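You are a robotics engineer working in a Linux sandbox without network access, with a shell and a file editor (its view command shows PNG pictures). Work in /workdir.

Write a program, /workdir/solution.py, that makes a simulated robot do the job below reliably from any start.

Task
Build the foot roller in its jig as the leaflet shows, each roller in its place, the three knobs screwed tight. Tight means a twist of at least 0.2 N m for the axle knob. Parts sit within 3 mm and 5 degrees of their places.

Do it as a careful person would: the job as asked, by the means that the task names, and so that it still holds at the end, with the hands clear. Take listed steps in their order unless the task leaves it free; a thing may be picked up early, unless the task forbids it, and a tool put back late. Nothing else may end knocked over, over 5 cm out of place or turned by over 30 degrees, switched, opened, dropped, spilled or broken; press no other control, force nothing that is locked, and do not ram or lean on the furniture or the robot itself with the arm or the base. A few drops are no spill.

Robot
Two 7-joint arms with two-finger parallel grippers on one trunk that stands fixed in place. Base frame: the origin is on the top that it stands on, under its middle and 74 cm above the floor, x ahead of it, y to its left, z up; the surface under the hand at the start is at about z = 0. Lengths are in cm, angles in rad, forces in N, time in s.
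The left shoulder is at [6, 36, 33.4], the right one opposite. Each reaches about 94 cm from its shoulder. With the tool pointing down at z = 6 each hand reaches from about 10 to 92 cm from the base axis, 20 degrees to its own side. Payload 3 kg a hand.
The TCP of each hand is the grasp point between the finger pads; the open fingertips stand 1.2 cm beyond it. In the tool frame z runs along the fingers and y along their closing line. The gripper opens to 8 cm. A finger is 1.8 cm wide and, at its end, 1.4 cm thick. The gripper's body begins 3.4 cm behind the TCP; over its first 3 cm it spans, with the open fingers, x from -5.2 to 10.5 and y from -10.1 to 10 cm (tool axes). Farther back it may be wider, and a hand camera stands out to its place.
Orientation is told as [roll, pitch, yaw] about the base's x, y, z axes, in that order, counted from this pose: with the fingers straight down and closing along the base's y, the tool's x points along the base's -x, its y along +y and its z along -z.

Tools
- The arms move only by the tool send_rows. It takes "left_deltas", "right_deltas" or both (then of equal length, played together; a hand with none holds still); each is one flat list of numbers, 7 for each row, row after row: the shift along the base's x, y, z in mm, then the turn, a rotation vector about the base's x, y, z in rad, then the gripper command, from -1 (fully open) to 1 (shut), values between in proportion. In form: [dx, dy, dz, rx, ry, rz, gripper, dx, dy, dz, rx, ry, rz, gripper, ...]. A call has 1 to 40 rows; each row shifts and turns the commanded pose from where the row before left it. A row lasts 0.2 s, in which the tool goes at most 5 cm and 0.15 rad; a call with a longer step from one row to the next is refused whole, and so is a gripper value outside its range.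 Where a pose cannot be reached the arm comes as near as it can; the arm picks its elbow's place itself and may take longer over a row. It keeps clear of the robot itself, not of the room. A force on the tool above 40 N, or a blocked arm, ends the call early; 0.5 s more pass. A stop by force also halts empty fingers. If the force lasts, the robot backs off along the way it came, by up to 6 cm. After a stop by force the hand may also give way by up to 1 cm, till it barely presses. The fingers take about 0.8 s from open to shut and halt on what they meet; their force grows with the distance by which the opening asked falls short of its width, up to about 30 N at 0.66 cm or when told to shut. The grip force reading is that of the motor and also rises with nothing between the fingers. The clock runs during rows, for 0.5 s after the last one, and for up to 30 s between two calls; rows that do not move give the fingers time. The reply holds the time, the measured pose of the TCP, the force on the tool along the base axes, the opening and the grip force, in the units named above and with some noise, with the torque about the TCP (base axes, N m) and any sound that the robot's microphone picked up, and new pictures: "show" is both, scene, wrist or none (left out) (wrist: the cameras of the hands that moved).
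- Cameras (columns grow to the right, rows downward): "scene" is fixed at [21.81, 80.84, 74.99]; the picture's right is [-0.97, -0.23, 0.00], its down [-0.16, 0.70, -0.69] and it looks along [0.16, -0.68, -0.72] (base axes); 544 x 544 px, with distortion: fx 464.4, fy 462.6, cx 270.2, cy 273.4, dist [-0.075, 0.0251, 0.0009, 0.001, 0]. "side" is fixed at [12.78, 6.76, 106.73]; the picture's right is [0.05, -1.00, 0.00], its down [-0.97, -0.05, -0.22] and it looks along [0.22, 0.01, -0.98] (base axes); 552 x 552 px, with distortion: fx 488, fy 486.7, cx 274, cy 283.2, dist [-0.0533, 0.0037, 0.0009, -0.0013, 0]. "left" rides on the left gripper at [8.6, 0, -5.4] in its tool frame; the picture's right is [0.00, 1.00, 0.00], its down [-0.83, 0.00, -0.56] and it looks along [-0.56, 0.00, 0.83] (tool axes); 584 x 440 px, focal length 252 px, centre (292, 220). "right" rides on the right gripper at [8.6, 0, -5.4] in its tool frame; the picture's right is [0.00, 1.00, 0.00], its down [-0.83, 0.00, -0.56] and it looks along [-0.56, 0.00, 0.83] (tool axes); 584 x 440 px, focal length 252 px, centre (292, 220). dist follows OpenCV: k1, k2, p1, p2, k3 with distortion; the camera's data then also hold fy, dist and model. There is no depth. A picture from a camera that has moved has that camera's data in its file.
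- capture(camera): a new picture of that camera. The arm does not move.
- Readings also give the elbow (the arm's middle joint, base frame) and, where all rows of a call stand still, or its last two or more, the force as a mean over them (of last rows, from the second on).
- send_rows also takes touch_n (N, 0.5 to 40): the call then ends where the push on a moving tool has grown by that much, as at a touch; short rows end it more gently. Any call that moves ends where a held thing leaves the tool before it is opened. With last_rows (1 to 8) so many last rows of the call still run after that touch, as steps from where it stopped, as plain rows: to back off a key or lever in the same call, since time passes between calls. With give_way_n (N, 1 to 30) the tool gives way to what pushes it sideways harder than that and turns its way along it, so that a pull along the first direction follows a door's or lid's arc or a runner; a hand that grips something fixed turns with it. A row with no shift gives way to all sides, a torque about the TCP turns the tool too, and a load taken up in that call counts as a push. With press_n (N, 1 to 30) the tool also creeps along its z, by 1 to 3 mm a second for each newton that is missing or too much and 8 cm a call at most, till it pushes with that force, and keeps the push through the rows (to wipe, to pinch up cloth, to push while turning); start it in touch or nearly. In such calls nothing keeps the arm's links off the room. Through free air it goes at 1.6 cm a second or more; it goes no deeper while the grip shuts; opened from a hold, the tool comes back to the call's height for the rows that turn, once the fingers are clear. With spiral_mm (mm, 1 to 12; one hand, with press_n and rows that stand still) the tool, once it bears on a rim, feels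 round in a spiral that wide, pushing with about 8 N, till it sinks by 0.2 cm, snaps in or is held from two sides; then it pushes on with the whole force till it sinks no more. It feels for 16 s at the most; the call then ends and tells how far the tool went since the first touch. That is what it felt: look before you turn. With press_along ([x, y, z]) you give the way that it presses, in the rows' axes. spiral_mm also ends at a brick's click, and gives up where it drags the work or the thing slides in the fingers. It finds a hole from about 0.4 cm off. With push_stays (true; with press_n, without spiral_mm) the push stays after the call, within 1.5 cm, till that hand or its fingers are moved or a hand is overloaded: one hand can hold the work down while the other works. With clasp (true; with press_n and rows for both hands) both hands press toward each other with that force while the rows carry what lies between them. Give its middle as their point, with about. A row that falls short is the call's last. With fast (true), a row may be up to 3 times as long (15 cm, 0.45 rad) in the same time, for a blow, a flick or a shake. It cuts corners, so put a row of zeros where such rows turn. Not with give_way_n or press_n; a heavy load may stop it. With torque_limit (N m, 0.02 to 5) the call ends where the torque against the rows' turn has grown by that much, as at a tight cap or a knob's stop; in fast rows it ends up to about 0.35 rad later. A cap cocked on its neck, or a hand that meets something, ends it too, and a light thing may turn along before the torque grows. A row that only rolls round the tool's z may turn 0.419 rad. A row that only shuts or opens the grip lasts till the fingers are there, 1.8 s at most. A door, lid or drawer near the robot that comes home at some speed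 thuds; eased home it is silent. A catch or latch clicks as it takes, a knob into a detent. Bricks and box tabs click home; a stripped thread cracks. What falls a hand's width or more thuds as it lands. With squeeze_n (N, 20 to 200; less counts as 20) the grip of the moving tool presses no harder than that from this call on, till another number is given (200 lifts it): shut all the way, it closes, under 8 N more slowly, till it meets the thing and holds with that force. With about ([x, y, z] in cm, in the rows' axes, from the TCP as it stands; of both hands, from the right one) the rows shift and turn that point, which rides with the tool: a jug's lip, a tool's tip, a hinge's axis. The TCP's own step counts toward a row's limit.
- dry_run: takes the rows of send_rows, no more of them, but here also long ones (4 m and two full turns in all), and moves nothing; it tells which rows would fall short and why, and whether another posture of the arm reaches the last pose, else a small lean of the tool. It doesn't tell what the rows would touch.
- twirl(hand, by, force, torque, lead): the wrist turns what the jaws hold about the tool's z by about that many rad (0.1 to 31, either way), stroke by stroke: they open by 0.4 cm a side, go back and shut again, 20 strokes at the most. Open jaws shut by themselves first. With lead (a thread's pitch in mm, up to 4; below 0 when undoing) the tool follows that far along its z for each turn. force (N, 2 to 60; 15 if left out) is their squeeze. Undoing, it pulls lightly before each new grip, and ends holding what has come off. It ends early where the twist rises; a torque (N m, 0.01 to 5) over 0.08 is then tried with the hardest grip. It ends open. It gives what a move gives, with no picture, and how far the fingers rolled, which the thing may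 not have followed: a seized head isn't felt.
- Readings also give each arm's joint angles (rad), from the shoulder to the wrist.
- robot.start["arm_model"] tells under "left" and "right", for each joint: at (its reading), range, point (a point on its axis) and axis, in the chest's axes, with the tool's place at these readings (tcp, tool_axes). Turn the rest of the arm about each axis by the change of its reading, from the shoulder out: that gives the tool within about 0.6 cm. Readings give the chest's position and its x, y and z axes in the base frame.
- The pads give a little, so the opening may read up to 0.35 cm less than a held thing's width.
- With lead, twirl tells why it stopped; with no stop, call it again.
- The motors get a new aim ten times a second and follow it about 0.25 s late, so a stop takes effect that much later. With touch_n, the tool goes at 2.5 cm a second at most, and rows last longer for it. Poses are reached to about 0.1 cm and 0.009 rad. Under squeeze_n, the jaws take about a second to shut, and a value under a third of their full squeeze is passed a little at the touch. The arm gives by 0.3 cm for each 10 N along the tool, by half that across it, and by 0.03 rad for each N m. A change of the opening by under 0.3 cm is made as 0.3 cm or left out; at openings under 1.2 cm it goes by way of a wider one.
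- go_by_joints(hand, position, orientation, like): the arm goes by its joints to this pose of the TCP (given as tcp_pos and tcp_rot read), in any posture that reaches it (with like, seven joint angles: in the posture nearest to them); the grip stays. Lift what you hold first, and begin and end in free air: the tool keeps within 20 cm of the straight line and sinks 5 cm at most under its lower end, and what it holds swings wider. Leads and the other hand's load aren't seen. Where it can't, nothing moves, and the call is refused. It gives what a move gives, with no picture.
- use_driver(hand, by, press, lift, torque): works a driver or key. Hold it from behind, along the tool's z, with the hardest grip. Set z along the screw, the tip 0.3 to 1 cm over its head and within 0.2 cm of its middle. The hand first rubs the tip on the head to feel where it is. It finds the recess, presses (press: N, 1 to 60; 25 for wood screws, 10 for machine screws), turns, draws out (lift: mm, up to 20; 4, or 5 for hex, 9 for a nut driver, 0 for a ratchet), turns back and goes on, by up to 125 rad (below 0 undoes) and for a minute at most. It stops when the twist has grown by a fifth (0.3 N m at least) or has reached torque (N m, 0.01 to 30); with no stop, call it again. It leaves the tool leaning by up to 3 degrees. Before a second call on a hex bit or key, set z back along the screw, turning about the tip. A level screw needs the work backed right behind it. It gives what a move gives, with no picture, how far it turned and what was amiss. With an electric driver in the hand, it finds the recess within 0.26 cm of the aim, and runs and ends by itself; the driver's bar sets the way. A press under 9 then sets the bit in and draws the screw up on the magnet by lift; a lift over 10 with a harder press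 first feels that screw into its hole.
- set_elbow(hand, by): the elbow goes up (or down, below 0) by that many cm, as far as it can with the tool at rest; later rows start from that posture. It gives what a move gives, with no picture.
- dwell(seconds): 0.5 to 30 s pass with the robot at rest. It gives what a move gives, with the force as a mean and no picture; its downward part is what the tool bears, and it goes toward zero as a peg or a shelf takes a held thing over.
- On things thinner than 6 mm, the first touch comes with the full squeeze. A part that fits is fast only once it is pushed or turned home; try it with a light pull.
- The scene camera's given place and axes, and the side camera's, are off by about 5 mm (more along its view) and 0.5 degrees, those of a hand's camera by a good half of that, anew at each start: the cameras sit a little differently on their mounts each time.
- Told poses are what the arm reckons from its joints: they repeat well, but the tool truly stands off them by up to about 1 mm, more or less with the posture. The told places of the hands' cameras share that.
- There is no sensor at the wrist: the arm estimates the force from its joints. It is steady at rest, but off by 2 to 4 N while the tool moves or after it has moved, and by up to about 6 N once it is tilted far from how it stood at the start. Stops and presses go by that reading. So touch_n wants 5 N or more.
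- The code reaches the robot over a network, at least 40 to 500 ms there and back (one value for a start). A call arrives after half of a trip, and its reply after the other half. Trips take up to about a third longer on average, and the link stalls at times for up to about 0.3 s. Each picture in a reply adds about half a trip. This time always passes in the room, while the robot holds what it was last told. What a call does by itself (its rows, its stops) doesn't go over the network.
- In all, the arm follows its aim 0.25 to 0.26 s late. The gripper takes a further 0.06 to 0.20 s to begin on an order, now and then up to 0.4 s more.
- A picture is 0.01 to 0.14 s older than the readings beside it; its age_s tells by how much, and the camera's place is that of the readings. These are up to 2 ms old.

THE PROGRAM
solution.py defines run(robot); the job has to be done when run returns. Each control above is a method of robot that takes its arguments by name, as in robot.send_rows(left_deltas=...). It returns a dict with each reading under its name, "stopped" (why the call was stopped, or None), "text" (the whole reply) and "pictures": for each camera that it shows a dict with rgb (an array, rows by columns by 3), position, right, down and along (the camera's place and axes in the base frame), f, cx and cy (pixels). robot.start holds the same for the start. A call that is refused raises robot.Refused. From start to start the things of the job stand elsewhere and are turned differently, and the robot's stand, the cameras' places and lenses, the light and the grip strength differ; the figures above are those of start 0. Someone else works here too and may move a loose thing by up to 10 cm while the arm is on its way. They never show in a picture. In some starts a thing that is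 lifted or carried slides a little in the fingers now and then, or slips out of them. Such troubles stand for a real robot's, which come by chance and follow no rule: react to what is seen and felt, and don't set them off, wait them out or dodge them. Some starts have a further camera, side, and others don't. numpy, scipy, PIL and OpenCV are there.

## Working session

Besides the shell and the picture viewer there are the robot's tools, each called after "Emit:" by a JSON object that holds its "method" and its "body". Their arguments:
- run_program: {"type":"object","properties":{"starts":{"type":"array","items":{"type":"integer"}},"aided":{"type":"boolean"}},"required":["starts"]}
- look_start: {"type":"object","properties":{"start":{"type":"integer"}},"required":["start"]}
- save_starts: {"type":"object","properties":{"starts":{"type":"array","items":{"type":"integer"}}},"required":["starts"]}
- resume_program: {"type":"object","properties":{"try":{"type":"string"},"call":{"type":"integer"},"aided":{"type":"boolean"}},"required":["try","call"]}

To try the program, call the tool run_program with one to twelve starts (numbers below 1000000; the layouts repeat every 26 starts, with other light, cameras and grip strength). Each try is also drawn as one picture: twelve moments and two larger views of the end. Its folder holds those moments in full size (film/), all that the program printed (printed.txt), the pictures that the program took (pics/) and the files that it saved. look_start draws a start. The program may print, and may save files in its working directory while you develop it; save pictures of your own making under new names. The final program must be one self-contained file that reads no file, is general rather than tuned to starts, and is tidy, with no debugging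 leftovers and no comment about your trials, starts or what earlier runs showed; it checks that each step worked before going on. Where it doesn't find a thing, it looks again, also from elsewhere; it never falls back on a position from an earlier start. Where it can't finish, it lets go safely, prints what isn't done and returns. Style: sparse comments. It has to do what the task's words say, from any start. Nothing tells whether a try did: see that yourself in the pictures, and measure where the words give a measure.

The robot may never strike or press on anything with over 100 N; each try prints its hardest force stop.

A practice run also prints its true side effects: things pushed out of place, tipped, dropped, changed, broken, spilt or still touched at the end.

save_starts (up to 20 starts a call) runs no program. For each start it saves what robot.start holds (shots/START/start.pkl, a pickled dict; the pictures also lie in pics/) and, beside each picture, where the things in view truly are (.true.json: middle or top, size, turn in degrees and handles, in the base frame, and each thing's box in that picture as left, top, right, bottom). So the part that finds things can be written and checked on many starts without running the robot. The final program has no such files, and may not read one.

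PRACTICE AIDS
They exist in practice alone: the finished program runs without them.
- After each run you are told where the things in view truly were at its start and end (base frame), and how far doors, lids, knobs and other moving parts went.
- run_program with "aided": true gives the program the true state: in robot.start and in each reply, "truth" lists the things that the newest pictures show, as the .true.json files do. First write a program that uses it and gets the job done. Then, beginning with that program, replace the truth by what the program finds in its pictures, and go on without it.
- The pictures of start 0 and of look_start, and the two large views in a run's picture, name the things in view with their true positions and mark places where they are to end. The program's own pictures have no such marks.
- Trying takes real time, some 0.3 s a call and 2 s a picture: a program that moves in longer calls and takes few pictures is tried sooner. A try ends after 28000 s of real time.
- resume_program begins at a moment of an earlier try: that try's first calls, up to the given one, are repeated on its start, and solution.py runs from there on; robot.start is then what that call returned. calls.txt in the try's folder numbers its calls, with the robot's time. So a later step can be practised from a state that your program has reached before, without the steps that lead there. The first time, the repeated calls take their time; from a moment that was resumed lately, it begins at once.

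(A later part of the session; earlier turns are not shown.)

```bash
cd /workdir && sh mk.sh && wc -l src/*.py dev.py && cat src/a_head.py src/b_arm.py src/c_room.py src/d_plan.py
```

```text
   78 src/a_head.py
  110 src/b_arm.py
  110 src/c_room.py
  143 src/d_plan.py
   93 src/e_view.py
  285 src/f_find.py
   62 src/f_scene.py
  264 src/g_hand.py
  589 src/h_job.py
   89 dev.py
 1823 total
"""Builds the foot roller: axle board into the jig, nine rollers, side board, three knobs."""
from collections import namedtuple
from contextlib import suppress

import cv2
import numpy as np
from scipy.sparse import csr_matrix
from scipy.sparse.csgraph import dijkstra
from scipy.spatial.distance import cdist
from scipy.spatial.transform import Rotation

HANDS = ("left", "right")
UP = np.array([0.0, 0.0, 1.0])
DOWN_POSE = np.diag([-1.0, 1.0, -1.0])

# The leaflet's order: three layers of rollers, each told from one end of the row to the other.
LAYERS = (("fluted", "studded", "fluted"), ("studded", "ridged", "studded"), ("fluted", "studded", "fluted"))
ROLLERS = ("fluted", "studded", "ridged")
BOARDS = ("axle board", "side board")
ROUND = (*ROLLERS, "knob")

# Sizes in cm.
JIG = (22.35, 9.57, 0.8)
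FENCE_TOP = 1.7
BOARD = (17.6, 5.2, 1.6)
LEAFLET = (42.0, 19.3, 26.5)
PITCH = 5.73
AXLE_TOP, AXLE_SHOULDER = 15.05, 12.6
ROLLER_R, ROLLER_H, BORE_R = 2.2, 3.6, 0.55
KNOB_R, KNOB_H = 1.35, 1.7
# The lean of an axle board that has toppled onto a long edge and the tips of its axles.
TOPPLED = 1.74


class Trouble(Exception):
    """A step did not work out."""


class Slipped(Trouble):
    """A part has left the fingers."""

    def __init__(self, kind, place):
        super().__init__(f"the {kind} part slipped out of the fingers")
        self.kind, self.place = kind, place


def heading(angle):
    return np.array([np.cos(angle), np.sin(angle), 0.0])


def wrap(angle, period=2 * np.pi):
    return (angle + period / 2) % period - period / 2


def turn(vector):
    return Rotation.from_rotvec(vector).as_matrix()


def turn_between(axes, goal):
    return Rotation.from_matrix(goal @ axes.T).as_rotvec()


def tool_axes(yaw, tilt=0.0):
    """Fingers down; a tilt above 0 swings them toward the camera's side."""
    return turn(UP * yaw) @ DOWN_POSE @ turn([0.0, tilt, 0.0])


def yaw_of(axes):
    return np.arctan2(-axes[..., 0, 1], axes[..., 1, 1])


def chain(a, b, radius, spacing=None):
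    """Balls (x, y, z, radius) along a line."""
    a, b = np.asarray(a, float), np.asarray(b, float)
    count = int(np.ceil(np.linalg.norm(b - a) / (spacing or radius))) + 1
    return np.c_[np.linspace(a, b, count), np.full(count, radius)]


HAND_BALLS = np.vstack([
    chain([0, -7, -7.2], [0, 7, -7.2], 3.3, 3.5),
    chain([0, -8.4, -5.3], [0, 8.4, -5.3], 1.9, 2.4), [[0, -9.3, -4.3, 1.0], [0, 9.3, -4.3, 1.0]],
    chain([-3.8, -4, -4.9], [-3.8, 4, -4.9], 1.7, 2.0),
    chain([-3.8, -4, -7.3], [-3.8, 4, -7.3], 1.8, 2.7),
    chain([3.5, 0, -9], [6.5, 0, -7.2], 1.1, 2.0),
    [[8.7, -0.6, -5.8, 2.3], [8.7, 0.6, -5.8, 2.3]],
])
MAST_BALLS = np.vstack([chain([0, 0, 11], [-14.5, 0, 83], 2.4, 2.8), chain([-9.5, 0, 9.5], [5.7, 0, 9.5], 2.8),
                        [[0, 0, 3, 5.5], [-13, 0, 90, 5.0], [-9, 0, 95, 8.0]]])
MAST_FOOT = [(-1.9, 0, 0, 8.7, 2.2, 0.5, 11.1), (0, 0, 0, 0, 0, 5.0, 6.5)]


def hand_depth(tilt):
    """How far a tilted hand reaches below its TCP: by a fingertip, its back or the camera."""
    return max(z * np.cos(tilt) - x * np.sin(tilt) for x, z in ((0.9, 1.2), (-0.9, 1.2), (-5.3, -4.5), (9.7, -5.0)))


def finger_balls(gap):
    return np.array([[x, side * (gap / 2 + out), z, radius] for side in (-1, 1) for x, out, z, radius in
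                     ((-0.3, 0.7, 0.45, 0.75), (0.3, 0.7, 0.45, 0.75), (0, 1.0, -1.0, 1.05), (0, 1.6, -2.5, 1.25))])


class Arm:
    """Kinematics of one arm and a hull of balls round it, for many postures at a time."""

    def __init__(self, start, hand):
        model, chest = start["arm_model"][hand], np.array(start["chest position"])
        self.hand = hand
        self.at = np.array(model["at"])
        self.low, self.high = np.array(model["range"]).T
        self.point = np.array(model["point"]) + chest
        self.axis = np.array(model["axis"]) / np.linalg.norm(model["axis"], axis=1)[:, None]
        self.tcp = np.array(model["tcp"]) + chest
        self.axes = Rotation.from_matrix(np.transpose(model["tool_axes"])).as_matrix()
        self.sense = self.axis[0, 2]
        self.shoulder = self.point[0]

        p, a, foot = self.point, self.axis, self.shoulder * [1, 1, 0]
        fore = a[4] * np.sign(a[4] @ (p[4] - p[3]))
        tool, aside = self.axes[:, 2], self.sense * a[5]
        links = (
            (0, chain(foot + UP * 3, foot + UP * 9, 8.5)), (0, chain(foot + [-5, 0, 4], foot + [-9, 0, 3], 9.5)),
            (0, chain(foot + UP * 15, foot + UP * 25, 6.2)),
            (1, chain(p[0] - 6.5 * a[1], p[0] + 6.5 * a[1], 6.3)),
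            (2, chain(p[0] + 0.25 * (p[2] - p[0]), p[0] + 0.85 * (p[2] - p[0]), 6.3)),
            (3, chain(p[3] - 5.8 * a[3], p[3] + 5.8 * a[3], 6.0)),
            (4, chain(p[4] - 32 * fore, p[4] - 20 * fore, 6.1)),
            (5, chain(p[4] - 17 * fore + 5 * aside, p[4] - 6 * fore + 8 * aside, 4.0)),
            (5, chain(p[4] - 0.5 * aside, p[4] + 8 * aside, 5.0)),
            (6, chain(p[6] - 14 * tool, p[6] - 2 * tool, 4.9, 4.0)),
        )
        self.link = np.concatenate([[k] * len(balls) for k, balls in links])
        self.hull = np.vstack([balls for _, balls in links])

    def frames(self, q):
        rot, shift = np.tile(np.eye(3), (len(q), 1, 1)), np.zeros((len(q), 3))
        rots, shifts = [rot], [shift]
        for j in range(7):
            cross, angle = np.cross(np.eye(3), self.axis[j]), (q[:, j] - self.at[j])[:, None, None]
            step = np.eye(3) + np.sin(angle) * cross + (1 - np.cos(angle)) * (cross @ cross)
            shift = shift + np.einsum("nij,nj->ni", rot, self.point[j] - step @ self.point[j])
            rot = rot @ step
            rots.append(rot)
            shifts.append(shift)
        return np.stack(rots, 1), np.stack(shifts, 1)

    def forward(self, q):
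        rots, shifts = self.frames(np.atleast_2d(q))
        return rots[:, 7] @ self.tcp + shifts[:, 7], rots[:, 7] @ self.axes

    def inverse(self, places, axes, swivel=0.0, seed=None):
        """Postures for tool poses with the third joint held, and which of them reach their pose."""
        places = np.atleast_2d(places)
        axes = np.broadcast_to(axes, (len(places), 3, 3))
        if seed is None:
            bearing = np.arctan2(places[:, 1] - self.shoulder[1], places[:, 0] - self.shoulder[0])
            middle = (self.low[6] + self.high[6]) / 2
            q = np.tile([0.0, 0.0, 0.0, 2.3, 0.0, 0.85, 0.0], (len(places), 1))
            q[:, 2] = swivel
            q[:, 0] = self.sense * bearing - swivel
            q[:, 6] = wrap(self.sense * (bearing - yaw_of(axes)) - middle) + middle
        else:
            q = np.array(np.broadcast_to(seed, (len(places), 7)))
        for _ in range(20):
            rots, shifts = self.frames(q)
            tip = rots[:, 7] @ self.tcp + shifts[:, 7]
            twist = Rotation.from_matrix(axes @ (rots[:, 7] @ self.axes).transpose(0, 2, 1)).as_rotvec()
            error = np.c_[(places - tip) / 30, twist]
            if np.abs(error).max() < 1e-4:
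                break
            axis = np.einsum("njab,jb->nja", rots[:, :7], self.axis)
            lever = tip[:, None] - np.einsum("njab,jb->nja", rots[:, :7], self.point) - shifts[:, :7]
            jac = np.concatenate([np.cross(axis, lever) / 30, axis], 2)
            jac[:, 2] = 0
            step = (jac @ np.linalg.solve(jac.transpose(0, 2, 1) @ jac + 1e-3 * np.eye(6), error[..., None]))[..., 0]
            step /= np.maximum(1, np.abs(step).max(1, keepdims=True) / 0.5)
            q = np.clip(q + step, self.low + 0.04, self.high - 0.04)
        return q, np.linalg.norm(error, axis=1) < 3e-3

    def balls(self, q, tool_balls):
        """Centres for each posture, radii and link numbers; the tool's balls are told in its own frame."""
        rots, shifts = self.frames(np.atleast_2d(q))
        link = np.r_[self.link, np.full(len(tool_balls), 7)]
        rest = np.vstack([self.hull[:, :3], self.tcp + tool_balls[:, :3] @ self.axes.T])
        centres = np.concatenate([rest[link == k] @ rots[:, k].transpose(0, 2, 1) + shifts[:, k, None]
                                  for k in range(8)], 1)
        return centres, np.r_[self.hull[:, 3], tool_balls[:, 3]], link


# Half length, half width, rounding and height of each outline.
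OUTLINES = {"jig": (JIG[0] / 2, JIG[1] / 2, 0, JIG[2]), "knob": (0, 0, KNOB_R, KNOB_H),
            "leaflet": (LEAFLET[0] / 2, LEAFLET[1], 0, LEAFLET[2]),
            **{kind: (BOARD[0] / 2, BOARD[1] / 2, 0, BOARD[2]) for kind in BOARDS},
            **{kind: (0, 0, ROLLER_R, ROLLER_H) for kind in ROLLERS}}


class Thing:
    """A part or the jig, placed by the spot under its middle. Its own x runs along its length.

    A part that has fallen over has a lean about that axis.
    """

    def __init__(self, kind, place, yaw=0.0, lean=0.0):
        self.kind, self.place, self.yaw, self.lean = kind, np.array(place, float), yaw, lean
        self.lies = abs(np.sin(lean)) > 0.5
        length, width, rounding, height = OUTLINES[kind]
        self.outline = OUTLINES[kind]
        if self.lies:
            self.outline = length + rounding, height / 2, 0, 2 * (width + rounding) + height * abs(np.cos(lean))
        self.built = False
        self.blur = 0.0

    @property
    def axes(self):
        return Rotation.from_euler("xz", [self.lean, self.yaw]).as_matrix()

    @property
    def middle(self):
        return self.place + UP * self.outline[3] / 2

    def world(self, points):
        """Points that are told from the middle of its foot, in its own axes."""
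        return self.middle + (np.asarray(points) - UP * OUTLINES[self.kind][3] / 2) @ self.axes.T

    def covers(self, point, margin=0.0):
        length, width, rounding, _ = self.outline
        along, across, _ = np.abs((point - self.place) @ turn(UP * self.yaw))
        return outside(along - length, across - width) < rounding + margin

    def is_near(self, other, shift, angle):
        if self.lies:
            aligned = abs(wrap(self.yaw - other.yaw, np.pi if self.kind in ROLLERS else 2 * np.pi)) < 4 * angle
        else:
            aligned = self.kind in ROUND or abs(wrap(self.yaw - other.yaw, np.pi)) < angle
        return aligned and self.lean == other.lean and np.linalg.norm(self.place - other.place) < shift

    def prisms(self, handled=False):
        """Of a part that is being handled, only what is away from the fingers counts."""
        (x, y, z), (*outline, height) = self.place, self.outline
        rows = [] if handled and self.lean != TOPPLED else [(x, y, self.yaw, *outline, z + height)]
        if self.kind == "jig" and not handled:
            rows.append((x, y, self.yaw, BOARD[0] / 2 + 1, BOARD[1] / 2 + 1, 0, FENCE_TOP))
        if self.kind == "axle board" and not (handled and self.built):
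            heights = np.linspace(AXLE_TOP, 3, 8 if self.lies else 1)
            axles = self.world([[k * PITCH, 0, z] for k in (-1, 0, 1) if k or not handled for z in heights])
            rows += [(x, y, 0, 0, 0, 0.5, top + 0.4 * self.lies) for x, y, top in axles]
        return rows

    def balls(self):
        """A hull in its own frame."""
        if self.kind in ROLLERS:
            return np.array([[0, 0, 1.2, 2.3], [0, 0, 2.4, 2.3]])
        if self.kind == "knob":
            return np.array([[0, 0, 0.85, 1.5]])
        hull = [chain([-7.7, y, 0.8], [7.7, y, 0.8], 1.4, 2.0) for y in (-1.4, 1.4)]
        if self.kind == "axle board":
            hull += [chain([x, 0, 3], [x, 0, AXLE_TOP - 0.7], 0.8, 2.0) for x in (-PITCH, PITCH)]
        return np.vstack(hull)


class Room:
    """What the arms have to keep clear of, beside the robot itself."""

    def __init__(self):
        self.things = []
        self.leaflet = None
        self.walls = np.zeros((0, 3))

    def distance(self, points, without=()):
        """From points to the nearest thing. Until the leaflet is found, it may stand anywhere."""
        if self.leaflet is None:
            return points[:, 2] - LEAFLET[2] - 1.5
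        width, depth, height = LEAFLET
        x, y, z = ((points - self.leaflet.place) @ self.leaflet.axes).T
        face = np.maximum((z * depth - y * height) / np.hypot(depth, height), np.maximum(y - depth, z - height))
        nearest = outside(np.abs(x) - width / 2 - 0.3, face) - np.clip(0.3 + 0.03 * z, 0.3, 1.0)
        prisms = [row for thing in self.things for row in thing.prisms(thing in without)]
        for x, y, yaw, length, width, rounding, top in prisms + MAST_FOOT:
            near = np.flatnonzero(points[:, 2] < top + 12)
            along, across, _ = np.abs((points[near] - [x, y, 0]) @ turn(UP * yaw)).T
            gap = outside(outside(along - length, across - width) - rounding, points[near, 2] - top)
            nearest[near] = np.minimum(nearest[near], gap)
        return nearest

    def wall_distance(self, points):
        return np.min(self.walls[:, 2] - points[..., :2] @ self.walls[:, :2].T, axis=-1, initial=99.0)


def outside(a, b):
    """Distance from a corner's solid, given the distances from its two faces."""
    return np.hypot(np.maximum(a, 0), np.maximum(b, 0)) + np.minimum(np.maximum(a, b), 0)


def ball_gaps(centres, radii, others):
    """For each posture, the least gap between its balls and balls that stand still."""
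    gaps = cdist(centres.reshape(-1, 3), others[:, :3]) - others[:, 3]
    return (gaps.min(1).reshape(centres.shape[:2]) - radii).min(1)


JOINT_WEIGHT = np.array([1.0, 1.0, 0.9, 0.8, 0.4, 0.4, 0.25])
SWIVELS = (0.0, -0.5, 0.5, -1.0, 1.0)
BACK_OFF = np.array([0, 2, 4, 6.5, 9, 12, 15, 18, 21, 25, 29.0])
HOVER_Z = 19.5

# A straight way in along the fingers: its end, where it begins, and the postures on it.
Approach = namedtuple("Approach", "place axes hover postures cost")


class Planner:
    """Finds postures and paths for one arm that keep clear of the room and of the robot."""

    def __init__(self, arm, room):
        self.arm, self.room = arm, room
        self.other = self.other_foot = None
        bearing, radius, height, swivel = (grid.ravel() for grid in np.meshgrid(
            np.arange(-2.1, 2.11, 0.3), (33, 44, 56, 68), (25, 37, 48), (0, -0.8, 0.8)))
        places = arm.shoulder * [1, 1, 0] + np.c_[radius * np.cos(bearing), radius * np.sin(bearing), height]
        q, reached = arm.inverse(places, np.array([tool_axes(yaw) for yaw in bearing]), swivel)
        rolls = np.linspace(arm.low[6] + 0.4, arm.high[6] - 0.4, 6)
        self.nodes = np.vstack([np.c_[q[reached, :6], np.full(reached.sum(), roll)] for roll in rolls])

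    def slack(self, q, tool_balls, close=False, without=(), alone=False):
        """For each posture, the room that is left beyond the margins; they are narrow in close work."""
        centres, radii, link = self.arm.balls(q, tool_balls)
        tool, moving, outer = link == 7, link >= 3, link >= 5
        tips = np.r_[np.zeros(len(self.arm.link), bool), tool_balls[:, 2] > -3] if close else np.zeros_like(tool)
        margin = np.where(tips, 0.2, np.where(tool, 0.5, 1.0)) if close else np.full(len(link), 2.0)
        things = self.room.distance(centres[:, moving].reshape(-1, 3), without).reshape(len(centres), -1)
        things -= 2.5 * np.abs(np.sin(np.atleast_2d(q)[:, 4:5])) * (link[moving] < 6) * close
        limbs, girth = centres[:, link >= 2], radii[link >= 2]
        own = np.linalg.norm(centres[:, outer, None] - centres[:, None, (link == 1) | (link == 2)], axis=3)
        robot = np.min([
            ball_gaps(limbs, girth, MAST_BALLS) - (1.2 if close else 3.0),
            ball_gaps(limbs, girth, self.other_foot if alone else self.other) - (2.0 if close else 4.0),
            ball_gaps(centres[:, outer], radii[outer], self.arm.hull[self.arm.link == 0]) - 1.5,
        ], axis=0)
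        return np.min([
            (things - (radii + margin)[moving]).min(1),
            (centres[..., 2] - radii - margin)[:, moving & ~(tool & close)].min(1) - (0 if close else 3.0),
            (self.room.wall_distance(limbs) - girth).min(1) - 1.5,
            (own.min(2) - radii[outer]).min(1) - 6.3 - 3.0,
            np.minimum(robot, robot / 3) if close else robot,
        ], axis=0)

    def other_gap(self, q, tool_balls):
        centres, radii, link = self.arm.balls(q, tool_balls)
        return ball_gaps(centres[:, link >= 2], radii[link >= 2], self.other).min()

    def approach(self, places, axes, tool_balls, near, without=(), costs=0.0):
        """The best of the given tool poses that can be come at in a straight line, or None."""
        places, costs = np.broadcast_to(places, (len(axes), 3)), np.broadcast_to(costs, len(axes))
        hulls = places[:, None] + tool_balls[:, :3] @ axes.transpose(0, 2, 1)
        gaps = self.room.distance(hulls.reshape(-1, 3), without).reshape(len(axes), -1) - tool_balls[:, 3]
        fits = np.flatnonzero(gaps.min(1) > 0.2)
        best = None
        for swivel in SWIVELS:
            if best is not None and best.cost < costs.min() + 2 * abs(swivel) + 1:
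                break
            ways = {k: [] for k in fits}
            alive, q, least = fits, None, np.full(len(axes), 1.5)
            for back in BACK_OFF:
                if not len(alive):
                    break
                at = places[alive] - back * axes[alive, :, 2]
                q, good = self.arm.inverse(at, axes[alive], swivel, q)
                least[alive] = np.minimum(least[alive], self.slack(q, tool_balls, True, without, alone=True))
                # Near a stretched wrist the robot would swing its elbow round by itself.
                good &= (least[alive] > 0) & ((q[:, 5] > 0.3) | (np.abs(q[:, 4]) < 0.2))
                free = good & (back >= 6) & (self.slack(q, tool_balls, alone=True) > 0)
                for k, posture, hover, is_free in zip(alive, q, at, free):
                    ways[k].append(posture)
                    cost = (costs[k] + 2 * abs(swivel) + 3 * (1.5 - least[k]) + 0.2 * max(0, HOVER_Z - hover[2])
                            + 0.15 * np.abs(posture - near).max())
                    if is_free and (best is None or cost < best.cost):
                        best = Approach(places[k], axes[k], hover, np.array(ways[k]), cost)
                good &= ~(free & (at[:, 2] >= HOVER_Z))
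                alive, q = alive[good], q[good]
        return best

    def free_nodes(self, tool_balls, roll=None, alone=False):
        """The map's postures that are in free air, and their slack; with a roll, only those near it."""
        nodes = self.nodes if roll is None else self.nodes[np.abs(self.nodes[:, 6] - roll) < 1.0]
        slack = self.slack(nodes, tool_balls, alone=alone)
        return nodes[slack > 0.3], slack[slack > 0.3]

    def sweep(self, a, b):
        return np.linspace(a, b, 2 + int(np.abs((b - a) * JOINT_WEIGHT).sum() / 0.04))

    def path(self, start, goal, tool_balls, alone=False):
        """Postures from start to goal with clear straight joint moves between them, or None."""
        ends = np.array([start, goal])
        places, axes = self.arm.forward(ends)
        least = self.slack(ends, tool_balls, alone=alone) - 0.3
        nodes = slack = None
        # The slack that is asked for grows with the distance from the two ends, up to a wish.
        for wish, growth in ((3.0, 0.15), (1.0, 0.1), (-0.3, 0.05), (-1.1, 0.02)):
            def clear(a, b):
                q = self.sweep(a, b)
                asked = (least + growth * cdist(self.arm.forward(q)[0], places)).min(1)
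                return (self.slack(q, tool_balls, alone=alone) >= np.minimum(asked, wish)).all()

            if clear(start, goal):
                return [start, goal]
            if nodes is None:
                nodes, slack = self.free_nodes(tool_balls, alone=alone)
                lifts = [self.arm.inverse(places + UP * rise, axes, seed=ends)[0] for rise in (5, 12)]
            route = find_route(np.vstack([ends, *lifts, nodes[slack > wish]]), clear)
            if route:
                return route
        return None


def find_route(nodes, clear):
    """A short way from the first posture to the second by way of the others, or None."""
    lengths = cdist(nodes * JOINT_WEIGHT, nodes * JOINT_WEIGHT)
    edges = np.zeros_like(lengths)
    for k, row in enumerate(lengths):
        nearest = np.argsort(row)[1:50 if k < 6 else 25]
        edges[k, nearest] = edges[nearest, k] = row[nearest] + 0.2
    edges, checked = csr_matrix(edges), set()
    for _ in range(200):
        costs, before = dijkstra(edges, indices=1, return_predecessors=True)
        if costs[0] > 1e3:
            return None
        route = [0]
        while route[-1] != 1:
            route.append(before[route[-1]])
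        for a, b in zip(route, route[1:]):
            if (a, b) not in checked and not clear(nodes[a], nodes[b]):
                edges[a, b] = edges[b, a] = 1e4
                break
            checked.add((a, b))
        else:
            short = [0]
            while short[-1] < len(route) - 1:
                here = short[-1]
                short.append(next(k for k in range(len(route) - 1, here, -1)
                                  if k == here + 1 or clear(nodes[route[here]], nodes[route[k]])))
            return [nodes[route[k]] for k in short]
    return None
```

```bash
cd /workdir && cat src/h_job.py
```

```text
TILTS = (0.25, -0.3, 0.45, -0.45, -0.6, 0.65, 0.9, 1.05)
ODD_TILTS = (0.08, -0.08, 0.16, -0.18, 0.35, -0.38, 0.55, -0.52, 0.78)
JIG_VIEWS = ((0, 20), (1, 31), (1, 16), (2, 31), (2, 20), (3, 15))
CELLS = GROUND[::10, ::10].reshape(-1, 3)
TIP_Z, SHOULDER_Z = JIG[2] + AXLE_TOP, JIG[2] + AXLE_SHOULDER

# A step puts a part of this kind over that axle (-1, 0 or 1), with its foot at that height.
Step = namedtuple("Step", "kind axle height")
STEPS = [Step("axle board", 0, JIG[2]),
         *(Step(kind, axle, JIG[2] + BOARD[2] + layer * ROLLER_H)
           for layer, kinds in enumerate(LAYERS) for axle, kind in zip((-1, 0, 1), kinds)),
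         Step("side board", 0, SHOULDER_Z),
         *(Step("knob", axle, SHOULDER_Z + BOARD[2]) for axle in (-1, 0, 1))]
RELEASE_Z = TIP_Z - 5.45
# A knob that is stiff before it has turned this far is not yet down on the board.
LEAST_SCREWING = 8 * np.pi

# How far off its place each part may come down and still go in.
PLAY = {"axle board": 0.12, "side board": 0.08, "knob": 0.055, **dict.fromkeys(ROLLERS, 0.11)}
OFFSETS = np.stack(np.meshgrid(*[np.linspace(-0.7, 0.7, 71)] * 2, 0.0, indexing="ij"), -1)[:, :, 0]


def slot(jig, step):
    return Thing(step.kind, jig.world([step.axle * PITCH, 0, step.height]), jig.yaw)


def grasp_choices(thing):
    """The turns of the hand, its shifts along the part and its rises that a grasp may have."""
    if thing.kind == "side board":
        return (0, np.pi), (0, -2.5, 2.5, -4.5, 4.5), (0, 0.65)
    if thing.lean == TOPPLED:
        return (-np.pi / 2, np.pi / 2), (0, -3, -1.5, 1.5), 0
    turns = np.arange(0, 24, 3 if thing.kind == "axle board" else 1) * np.pi / 12
    return turns[np.abs(wrap(turns, np.pi / 2)) < 0.3] if thing.lies else turns, 0, 0


def tilt_cost(tilt):
    return 4 + 4 * abs(tilt) if tilt else 0.0


class Job:
    def __init__(self, robot):
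        self.robot = robot
        self.scene = Scene()
        self.hands = [Hand(robot, name, self.scene) for name in HANDS]
        for hand, other in (self.hands, self.hands[::-1]):
            hand.pair(other)
        self.scene.widen(self.robot_balls() + [0, 0, 0, 2])
        self.left_to_do = list(STEPS)
        self.setbacks = []
        self.roomy = []
        self.unchecked = None

    def robot_balls(self, loaded=True):
        return np.vstack([MAST_BALLS, *(hand.hull(loaded=loaded) for hand in self.hands)])

    def look(self, hand, at_work=False):
        """A picture from a hand. At work, the held part and the build are not masked."""
        view = View(self.robot.capture(camera=hand.name)["pictures"][hand.name], hand.mount)
        view.cover(self.robot_balls(not at_work), self.scene.screens(not at_work))
        return view

    # Finding things

    def vantages(self, interest):
        """Postures to look from, each with its hand and the cells that it takes in; the most telling first."""
        options = []
        for hand in self.hands:
            nodes, slack = hand.planner.free_nodes(hand.tool_balls(), alone=True)
            places, axes = hand.arm.forward(nodes)
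            easy = (slack > 2) & (np.abs(nodes[:, 2]) < 0.1) & (places[:, 1] * np.sign(hand.arm.shoulder[1]) > -3)
            nodes, places, axes = nodes[easy], places[easy], axes[easy]
            rays = CELLS - (places + axes @ CAMERA_PLACE)[:, None]
            right, down, along = (rays @ (axes @ CAMERA_AXES)).transpose(2, 0, 1)
            reach = np.linalg.norm(rays, axis=2)
            seen = (np.abs(right) < along) & (np.abs(down + along / 4) < along / 2) & (-rays[..., 2] > 0.62 * reach)
            worth = (seen * np.minimum(1, (55 / reach) ** 2)) @ interest / (1 + 0.15 * np.abs(nodes - hand.q).max(1))
            options += [(worth[k], hand, nodes[k], seen[k]) for k in np.argsort(-worth)[:3]]
        return [option[1:] for option in sorted(options, key=lambda option: -option[0])]

    def look_round(self, near=None, count=14):
        """Takes new views of the table into the scene, first round a given place; yields each with its hand."""
        interest = np.exp(-np.hypot((CELLS[:, 0] - 28) / 42, CELLS[:, 1] / 75) ** 6) + 0.02
        if near is not None:
            interest += 30 * np.exp(-(np.linalg.norm(CELLS[:, :2] - near[:2], axis=1) / 14) ** 2)
        for _ in range(count):
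            unseen = np.where(self.scene.table[::10, ::10].ravel(), 0.3, 1.0)
            for hand, posture, cells in self.vantages(interest * unseen * (self.scene.wall_distance(CELLS) > -12)):
                try:
                    hand.travel(posture)
                except Trouble:
                    continue
                view = self.look(hand)
                self.scene.update(view)
                interest[cells] *= np.where(view.shows(CELLS[cells]), 0.15, 0.6)
                yield hand, view
                break

    def missing(self):
        kinds = [step.kind for step in self.left_to_do]
        return {kind for kind in kinds if kinds.count(kind) > len(self.scene.loose(kind))}

    def survey(self):
        views = [View(picture) for picture in self.robot.start["pictures"].values()]
        for view in views:
            view.cover(self.robot_balls())
            self.scene.chart(view)
        for hand in self.hands:
            hand.shift(UP * max(0.0, 37 - hand.place[2]))
        views, takers = [], []
        for hand, view in self.look_round():
            views.append(view)
            takers.append(hand)
            if len(views) > 1 and not self.scene.leaflet:
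                self.scene.leaflet = find_leaflet(views, self.scene.table)
                for earlier in views if self.scene.leaflet else ():
                    earlier.cover(solids=self.scene.screens(False))
                    self.scene.update(earlier)
            if len(views) > 3 and self.scene.jig and not self.missing():
                break
        if not self.scene.jig:
            raise Trouble("the jig is not to be seen")
        self.scene.leaflet = fit_thing(views, self.scene.leaflet, (1.5, 0.8))[0]
        for hand in self.hands:
            self.calibrate(hand)
        for hand, view in zip(takers, views):
            view.remount(hand.mount)
        self.scene.leaflet = fit_thing(views, self.scene.leaflet, (1.5, 0.8))[0]
        if not any(hand.jig for hand in self.hands):
            self.scene.things.remove(self.scene.jig)
            self.scene.jig = None
            raise Trouble("the jig is not where it seemed to be")

    def view_from(self, hand, place, yaw):
        """A picture with the fingers straight down at a place, or as little above it as can be; else None."""
        for extra in (0, 5, 10):
            q, good = hand.arm.inverse([place + UP * extra] * 3, tool_axes(yaw), np.array(SWIVELS[:3]))
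            for posture in q[good & (hand.planner.slack(q, hand.tool_balls(), alone=True) > 0)][:1]:
                try:
                    hand.travel(posture)
                except Trouble:
                    continue
                return self.look(hand, at_work=True)
        return None

    def calibrate(self, hand):
        """Learns how the hand's camera sits, and where this arm has the jig."""
        for rise in (0, 4):
            jig = self.scene.jig
            views = [self.view_from(hand, jig.place + UP * (height + rise), jig.yaw + quarter * np.pi / 2)
                     for quarter, height in JIG_VIEWS]
            views = [view for view in views if view]
            if len(views) < 3:
                continue
            mount, jig, support = fit_mount(views, self.scene.jig)
            if support > 0.4:
                hand.mount, hand.jig = mount, jig
                self.scene.jig.place, self.scene.jig.yaw = jig.place, jig.yaw
                for view in views[1::2]:
                    self.scene.update(view)
                return

    # Taking parts

    def grasp(self, hand, thing, tilt=0.0):
        """The best way for a hand to come at a part, or None."""
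        grip = GRIPS[thing.kind]
        turns, shifts, rises = (grid.ravel() for grid in np.meshgrid(*grasp_choices(thing)))
        axes = np.array([tool_axes(thing.yaw + angle, tilt) for angle in turns])
        places = thing.place + np.outer(shifts, heading(thing.yaw))
        places[:, 2] += np.maximum(grip.height + rises, hand_depth(tilt) + 0.25)
        if thing.lean == TOPPLED:
            places = thing.world(np.outer(8 + shifts, UP)) * [1, 1, 0] + UP * (hand_depth(tilt) + 0.25)
        elif thing.kind == "axle board":
            places += UP * 0.6 * bool(tilt)
        else:
            places -= 0.5 * axes[:, :, 2] * [1, 1, 0]
        holds = [Hold.of(thing, *pose) for pose in zip(places, axes)]
        costs = tilt_cost(tilt) + np.abs(np.sin(turns)) * (thing.kind in BOARDS) + np.abs(shifts) + 5 * rises
        costs += [30 * hold.release()[0] for hold in holds] + 40 * np.abs(wrap(turns, np.pi / 2)) * thing.lies
        for by, way in self.setbacks:
            if by is hand and thing.covers(way.place, 10 if thing.lean == TOPPLED else 1.5):
                costs += 2 + 5 * (np.linalg.norm(axes - way.axes, axis=(1, 2)) < 0.7)
        balls = np.vstack([HAND_BALLS, finger_balls(grip.opening)])
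        if tilt and thing.kind != "axle board":
            load = holds[0].balls()
            load[:, 3] = np.minimum(load[:, 3] - 0.6, self.scene.distance(thing.middle[None], [thing]) - 1.2)
            balls = np.vstack([balls, load])
        return hand.planner.approach(places, axes, balls, hand.q, [thing], costs)

    def choose(self, things, tilts=TILTS):
        """The hand, the part and the way of the easiest grasp, or None."""
        options = []
        for tilt in (0.0, *tilts):
            if any(way.cost < tilt_cost(tilt) + 1 for *_, way in options):
                break
            ways = [(hand, thing, self.grasp(hand, thing, tilt)) for thing in things for hand in self.hands if hand.jig]
            options += [option for option in ways if option[2]]
        return min(options, key=lambda option: option[2].cost, default=None)

    def locate(self, hand, thing):
        """Where exactly a part is, seen from just over it; None if it is not there."""
        view = self.look(hand)
        if thing.lean == TOPPLED:
            return thing if has_axles(view, thing) else None
        if thing.kind in ROUND and view.steepness(thing.place) > 0.5:
            found, support = fit_round(view, thing, (0.8, 0.4))
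        else:
            found, support = fit_thing([view], thing, (0.8, 0.4))
        if found.kind in ROLLERS and not found.lean:
            bore, contrast = find_hole(view, found.place + UP * (ROLLER_H - 0.1), np.eye(3), BORE_R, 0.5)
            if contrast > 0.4:
                found.place[:2], support = bore[:2], max(support, contrast / 2)
        found.blur = view.blur(found.place)
        return found if support > 0.4 else None

    def take(self, hand, thing, way):
        """Comes at a part, looks at it twice, grips and lifts it. False if it isn't where it was seen."""
        planned = thing
        hand.leave()
        hand.grip(GRIPS[thing.kind].opening)
        self.setbacks.append((hand, way))
        hand.enter(way)
        self.scene.update(self.look(hand))
        thing = next((new for new in self.scene.loose(thing.kind) if new.is_near(planned, 0.6, 0.06)), None)
        if not thing or hand.planner.slack(way.postures, hand.tool_balls(), True, [thing], alone=True).min() < -0.3:
            self.setbacks.pop()
            return False

        hand.line(way.place - 4.8 * way.axes[:, 2])
        found = self.locate(hand, planned)
        if not found or not found.is_near(planned, 1.0, 0.1):
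            self.scene.things.remove(thing)
            self.scene.things += [found] if found and found.kind in ROUND else []
            hand.leave()
            self.scene.update(self.look(hand))
            return False
        swing = turn(UP * wrap(found.yaw - planned.yaw, np.pi) * (found.lies or found.kind in BOARDS))
        self.close_on(hand, found, found.place + swing @ (way.place - planned.place), swing @ way.axes)
        self.scene.things.remove(thing)
        self.setbacks.pop()
        hand.shift(UP * 1.0)
        hand.leave()
        return True

    def close_on(self, hand, thing, place, axes):
        grip = GRIPS[thing.kind]
        hand.line(place - 4.0 * axes[:, 2], axes)
        if not any(hand.line(place, step=1.0, touch_n=force) or np.linalg.norm(hand.place - place) < 0.3
                   for force in (8, 10)):
            raise Trouble(f"the fingers met something on their way to the {thing.kind} part")
        hand.grip(0.0)
        endwise = thing.lies and abs(thing.axes[:, 2] @ hand.axes[:, 1]) > 0.7
        if not (abs(hand.gap - OUTLINES[thing.kind][3]) < 0.35 if endwise else grip.least < hand.gap < grip.most):
            gap = hand.gap
            hand.grip(grip.opening)
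            raise Trouble(f"the fingers closed to {gap} cm on the {thing.kind} part")
        if thing.kind != "axle board" or thing.lies:
            thing.yaw += wrap(yaw_of(hand.axes) - thing.yaw, np.pi / 2 if thing.lies else 2 * np.pi)
        hand.hold = Hold.of(thing, hand.place, hand.axes)

    def free_spots(self, hand, reach):
        """Places with bare table that far round them, well within the hand's reach; the best first."""
        bare = cv2.distanceTransform(self.scene.table.astype(np.uint8), cv2.DIST_L2, 5) * CELL
        spots, bare = GROUND[::5, ::5].reshape(-1, 3), bare[::5, ::5].ravel()
        along, across, _ = np.abs((spots - self.scene.jig.place) @ self.scene.jig.axes).T
        from_build = outside(along - BOARD[0] / 2, across - BOARD[1] / 2)
        from_arms = [np.linalg.norm((spots - each.arm.shoulder)[:, :2], axis=1) for each in (hand, hand.other)]
        room = np.minimum(self.scene.distance(spots), bare + 2) - reach
        from_walls = self.scene.wall_distance(spots)
        merit = (np.minimum(room, 7) + 0.3 * np.minimum(from_walls, 25)
                 + 0.3 * np.minimum(spots[:, 0], 24) - 0.3 * np.abs(from_arms[0] - 48) - 0.05 * from_build)
        good = (room > 1.5) & (from_build > reach + 8) & (from_arms[1] > reach + 20) & (from_walls > 15)
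        chosen = []
        for spot in spots[good][np.argsort(-merit[good])]:
            if all(np.linalg.norm(spot - other) > 5 for other in chosen):
                chosen.append(spot)
                yield spot
            if len(chosen) == 25:
                return

    def resting_place(self, hand):
        """A way to a free spot, and the held part there: as upright as can be, and easy to take again."""
        hold, kind, options = hand.hold, hand.hold.thing.kind, []
        _, tilt, lean = hold.release()
        axes = np.array([tool_axes(yaw, tilt) for yaw in np.arange(12) * np.pi / 6])
        height = max(hold.depth(axes[0]), hand_depth(tilt) + 0.15) + 1.0
        offsets = UP * height - axes @ hold.solid().mean(0) * [1, 1, 0]
        for spot in self.free_spots(hand, OUTLINES[kind][0] + OUTLINES[kind][2]):
            if any(by is hand and np.linalg.norm((old.place - spot)[:2]) < 8 for by, old in self.setbacks):
                continue
            way = hand.planner.approach(spot + offsets, axes, hand.tool_balls(), hand.q)
            if way:
                along, _, up = (way.axes @ hold.axes).T
                thing = Thing(kind, spot, np.arctan2(up[0], -up[1]) if lean else np.arctan2(along[1], along[0]), lean)
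                again = self.choose([thing], TILTS if lean else ())
                options += [(way.cost + again[2].cost + (again[0] is not hand), way, thing)] if again else []
                if options and (options[-1][0] < 1.5 or len(options) == (3 if lean else 12)):
                    break
        if not options:
            raise Trouble(f"there is no free spot for the {kind} part")
        return min(options, key=lambda option: option[0])[1:]

    def set_aside(self, hand):
        way, thing = self.resting_place(hand)
        lowest = max(hand.hold.depth(way.axes) - 0.6, hand_depth(hand.hold.release()[1]) + 0.15)
        self.setbacks.append((hand, way))
        hand.enter(way)
        self.setbacks.pop()
        hand.line(way.place - 2.0 * way.axes[:, 2])
        hand.line(way.place, step=1.0, touch_n=6)
        hand.touch_down(hand.held_place()[2] + lowest - hand.place[2], 0.3)
        thing.blur = 1.0
        hand.let_go()
        self.scene.things.append(thing)
        hand.leave()

    def fetch(self, kind):
        """Gives the hand that then holds a part of that kind, in a way that it can be fitted."""
        search = None
        for _ in range(24):
            choice = self.choose(self.scene.loose(kind)) or self.choose(self.scene.loose(kind), ODD_TILTS)
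            if not choice:
                search = search or self.look_round()
                if not next(search, None):
                    break
            elif self.take(*choice):
                hand = choice[0]
                if not hand.hold.thing.lean and (kind == "axle board" or hand.axes[2, 2] < -0.999):
                    return hand
                self.set_aside(hand)
        raise Trouble(f"no {kind} part is in reach")

    def make_room(self):
        """Moves away the parts that could not be reached once the build stands beside them."""
        scene = self.scene
        for _ in range(4):
            near = [thing for thing in scene.loose("side board", *ROUND) if scene.jig.covers(thing.place, 14)
                    and not any(thing.is_near(old, 0.7, 0.1) for old in self.roomy)]
            things = scene.things
            scene.things = [scene.jig, *scene.loose("side board", *ROUND), *(slot(scene.jig, step) for step in STEPS)]
            self.roomy += [thing for thing in near if self.choose([thing])]
            scene.things = things
            choice = self.choose([thing for thing in near if thing not in self.roomy])
            if not choice:
                return
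            if self.take(*choice):
                self.set_aside(choice[0])

    # Building

    def hold_over(self, hand, goal, height):
        """Brings the held part upright over its place, with its foot at that height."""
        yaw = goal.yaw + np.pi * ((hand.axes @ hand.hold.axes)[:, 0] @ goal.axes[:, 0] < 0)
        hand.line(*hand.hold.tool_pose(goal.place * [1, 1, 0] + UP * height, yaw))

    def lower(self, hand, goal, height, depth, tries):
        """Lowers the held part toward a height until its foot is below depth. False if it keeps landing on a rim.

        Each touch rules out the places round it, and the next is made where the way in most likely is.
        """
        spread = np.linalg.norm(OFFSETS @ hand.axes * [1, 1.4, 0], axis=2)
        belief = np.exp(-(spread / 0.11) ** 2 / 2) + 0.03 * np.exp(-(spread / 0.3) ** 2 / 2)
        step, lags = 0.5 if goal.kind in ROLLERS else 0.2, []
        for _ in range(tries):
            level = hand.touch_down(height, step)
            if level < depth:
                return True
            lags.append(hand.held_place() - hand.aim[0] - hand.aim[1] @ hand.hold.place)
            offsets = OFFSETS - (hand.held_place() - goal.place) * [1, 1, 0]
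            away, play = np.linalg.norm(offsets, axis=2), PLAY[goal.kind]
            if goal.kind in ROLLERS and level > (TIP_Z + SHOULDER_Z) / 2:
                play = 0.26
            elif goal.kind in ROLLERS:
                belief[away > 0.36] *= 0.05
            belief[away < play] *= 0.1
            hand.shift(UP * 0.35)
            if goal.kind == "axle board":
                # It swings in the fingers toward the end that has landed on the fence.
                belief /= 1 + np.exp(60 * offsets @ self.look_at_board(hand))
            best = OFFSETS.reshape(-1, 3)[cv2.GaussianBlur(belief, (0, 0), 30 * play).argmax()]
            spot = Thing(goal.kind, goal.place + best - np.mean(lags, axis=0), goal.yaw)
            self.hold_over(hand, spot, max(level + 0.35, FENCE_TOP + 0.7))
        return False

    def look_at_board(self, hand):
        """Sees, from above the build, how the board sits in the fingers; gives how far its foot has moved in them."""
        if hand.place[2] < hand.way.hover[2] - 1:
            hand.shift(UP * (hand.way.hover[2] - hand.place[2]))
        before = hand.held_place()
        hand.hold = fit_hold(self.look(hand, at_work=True), hand.place, hand.axes, hand.hold)
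        return hand.held_place() - before

    def seat_board(self, hand, goal):
        rim, leeway = (FENCE_TOP, 0.17) if goal.kind == "axle board" else (TIP_Z, 0.4)
        for _ in range(2):
            self.look_at_board(hand)
            self.hold_over(hand, goal, rim + 0.7)
            if self.lower(hand, goal, goal.place[2] - 0.5, goal.place[2] + leeway, 6):
                return hand.let_go()
        raise Trouble(f"the {goal.kind} does not go into its place")

    def thread_roller(self, hand, goal):
        self.hold_over(hand, goal, TIP_Z + 1.0)
        if not self.lower(hand, goal, RELEASE_Z, RELEASE_Z + 0.5, 9):
            raise Trouble(f"the {goal.kind} roller does not go onto its axle")
        hand.let_go()

    def seat_knob(self, hand, goal):
        """Feels the top of the stud from off its middle and sets the knob in below that."""
        aside = 0.35 * hand.axes[:, 1]
        self.hold_over(hand, Thing("knob", goal.place + aside, goal.yaw), TIP_Z + 1.0)
        top = hand.touch_down(TIP_Z - 0.7, 0.2)
        hand.shift(UP * 0.35)
        hand.shift(-aside)
        if abs(top - TIP_Z - 0.05) > 0.4 or not self.lower(hand, goal, top - 0.8, top - 0.16, 16):
            raise Trouble("the knob does not go onto its stud")
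        # The thread may have drawn the knob in, and the arm must not pull on it.
        hand.touch_down(top - 0.8, 0.2)

    def tighten(self, hand, goal):
        """Screws down the knob that sits on its stud between the fingers."""
        hand.hold, seated, rolled = None, hand.place[2], 0.0
        for angle in (2.3, *[14.0] * 6):
            reply = hand.twirl(angle)
            rolled += reply["fingers rolled"]
            if "rose to the torque" in reply["text"] and rolled > LEAST_SCREWING:
                return
            if hand.gap < GRIPS["knob"].least or hand.place[2] > seated + 0.18:
                break
            hand.line(goal.place + UP * max(hand.place[2] - goal.place[2], 1.6), hand.way.axes)
        if hand.gap > GRIPS["knob"].least and "still held" in hand.twirl(-min(rolled + 10, 31))["text"]:
            knob = Thing("knob", hand.place - UP * GRIPS["knob"].height, yaw_of(hand.axes))
            hand.hold, hand.opening, hand.width = Hold.of(knob, hand.place, hand.axes), 0.0, hand.gap
            raise Trouble("the knob does not take its thread")
        hand.grip(GRIPS["knob"].opening)
        raise Slipped("knob", hand.place)

    def screw_knob(self, hand, goal):
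        self.seat_knob(hand, goal)
        self.tighten(hand, goal)

    def presence(self, hand, goal):
        """Looks across the row at a part's place; yields, from either side, the share of its top that is seen."""
        length, width, rounding, height = OUTLINES[goal.kind]
        beyond = -0.1 if goal.kind == "knob" else 0.65 * width + 0.45 * rounding
        rim = hand.jig.world([[x, y, JIG[2]] for x in (-10.5, 10.5) for y in (-3, -1, 1, 3)])
        for yaw in sorted(goal.yaw + np.array([-0.5, 0.5]) * np.pi,
                          key=lambda yaw: abs(hand.q[6] - hand.arm.sense * wrap(yaw - yaw_of(hand.axes)) + 0.8)):
            toward = tool_axes(yaw)[:, 0]
            view = self.view_from(hand, goal.place * [1, 1, 0] + 4 * toward + UP * 26, yaw)
            if view:
                spots = [goal.world([x * (length + rounding), 0, height - 0.15]) - (beyond + y) * toward
                         for x in (-0.55, -0.45, 0.45, 0.55) for y in (-0.15, 0, 0.15)]
                blue, green, _ = sample(view.tones, view.project(spots)).T
                grey = np.clip(np.median(sample(view.tones, view.project(rim))[:, 0]), -0.42, -0.26)
                wooden = (blue < grey - 0.13) & (green < 0.18)
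                yield np.mean({"studded": green > 0.18, "knob": ~wooden}.get(goal.kind, wooden))

    def come_over(self, hand, poses):
        """Goes to where the best straight way down to one of these tool poses at the build begins."""
        built = [thing for thing in self.scene.things if thing.built]
        way = hand.planner.approach(*map(np.array, zip(*poses)), hand.tool_balls(), hand.q, built)
        if not way:
            raise Trouble(f"the {hand.name} hand can't reach the jig")
        hand.enter(way)
        return way

    def lies_flat(self, hand, goal):
        """Feels the middle axle's top with shut fingers: it is higher if an end of the board is on the fence."""
        top = goal.place * [1, 1, 0] + UP * (TIP_Z + hand_depth(0.0))
        hand.leave()
        hand.grip(0.0)
        self.come_over(hand, [(top, tool_axes(goal.yaw + swing)) for swing in (0, np.pi)])
        hand.line(top + UP * 1.5)
        for force in (6, 9):
            hand.line(top - UP * 0.5, step=0.2, touch_n=force)
        flat = hand.place[2] < top[2] + 0.2
        hand.line(top + UP * 1.5)
        hand.grip(GRIPS[goal.kind].opening)
        return flat

    def fit(self, step):
        hand = self.fetch(step.kind)
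        goal = slot(hand.jig, step)
        height = {"knob": TIP_Z - 0.3, **dict.fromkeys(ROLLERS, RELEASE_Z)}.get(step.kind, step.height)
        foot = goal.place * [1, 1, 0] + UP * height
        way = self.come_over(hand, [hand.hold.tool_pose(foot, goal.yaw + swing) for swing in (0, np.pi)])
        action = {"knob": self.screw_knob, **dict.fromkeys(BOARDS, self.seat_board)}.get(step.kind, self.thread_roller)
        try:
            action(hand, goal)
            sure = True
        except Slipped:
            # What slips on its axle may still get to its place.
            if step.kind in BOARDS:
                raise
            hand.grip(GRIPS[step.kind].opening)
            sure = False
        goal.built = True
        self.scene.things.append(goal)
        self.unchecked = hand, way, goal, sure

    def check(self):
        """Strikes the last step off the list, unless the part is not seen in its place."""
        hand, way, goal, sure = self.unchecked
        hand.leave()
        present = sure
        for share in self.presence(hand, goal):
            present = share > (0.1 if sure else 0.6)
            if present:
                break
        trouble = None if present else Slipped(goal.kind, goal.place)
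        if present and goal.kind == "axle board" and not self.lies_flat(hand, goal):
            self.close_on(hand, goal, goal.place + UP * (GRIPS[goal.kind].height + 0.4), hand.way.axes)
            trouble = Trouble("the axle board lies askew in the jig")
        if present and goal.kind == "knob" and not sure:
            hand.enter(way)
            hand.line(way.place + UP * 2)
            hand.line(way.place, step=1.0, touch_n=8)
            self.tighten(hand, goal)
        self.unchecked = None
        if trouble:
            self.scene.things.remove(goal)
            raise trouble
        self.left_to_do.pop(0)

    def advance(self):
        if not self.unchecked:
            self.fit(self.left_to_do[0])
        self.check()

    def recover(self, trouble=None):
        for hand in self.hands:
            if not hand.hold and hand.opening < 1:
                hand.grip(4.5)
            hand.leave()
            if hand.hold:
                self.set_aside(hand)
        if isinstance(trouble, Slipped):
            for _ in self.look_round(trouble.place, 6):
                if trouble.kind not in self.missing():
                    break

    def attempt(self, action):
        """Tries an action until it works: fifteen times at most, and seven times for the same trouble."""
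        troubles = []
        while True:
            try:
                if troubles:
                    self.recover(troubles[-1])
                return action()
            except (Trouble, self.robot.Refused) as trouble:
                troubles.append(trouble)
                if len(troubles) == 15 or sum(str(old) == str(trouble) for old in troubles) == 7:
                    raise Trouble(str(trouble)) from trouble
                print(f"Trying again: {trouble}.")

    def work(self):
        self.attempt(self.survey)
        while self.left_to_do:
            self.attempt(self.make_room)
            self.attempt(self.advance)

    def withdraw(self):
        for hand in self.hands:
            with suppress(Trouble, self.robot.Refused):
                hand.avoid(np.array([[*self.scene.jig.place + UP * TIP_Z / 2, 17.0]]))

    def stop(self):
        """Puts down what is still held: on a free spot, or else right under the hand."""
        with suppress(Trouble, self.robot.Refused):
            self.recover()
        for hand in self.hands:
            with suppress(Trouble, self.robot.Refused):
                if hand.hold:
                    hand.touch_down(0.0, 0.5)
                    hand.let_go()
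                    hand.shift(UP * 8)


def run(robot):
    job = Job(robot)
    try:
        job.work()
        job.withdraw()
        print("The foot roller is built and its three knobs are tight.")
    except Trouble as trouble:
        job.stop()
        print(f"Stopped: {trouble}. Not fitted:", ", ".join(step.kind for step in job.left_to_do))
```

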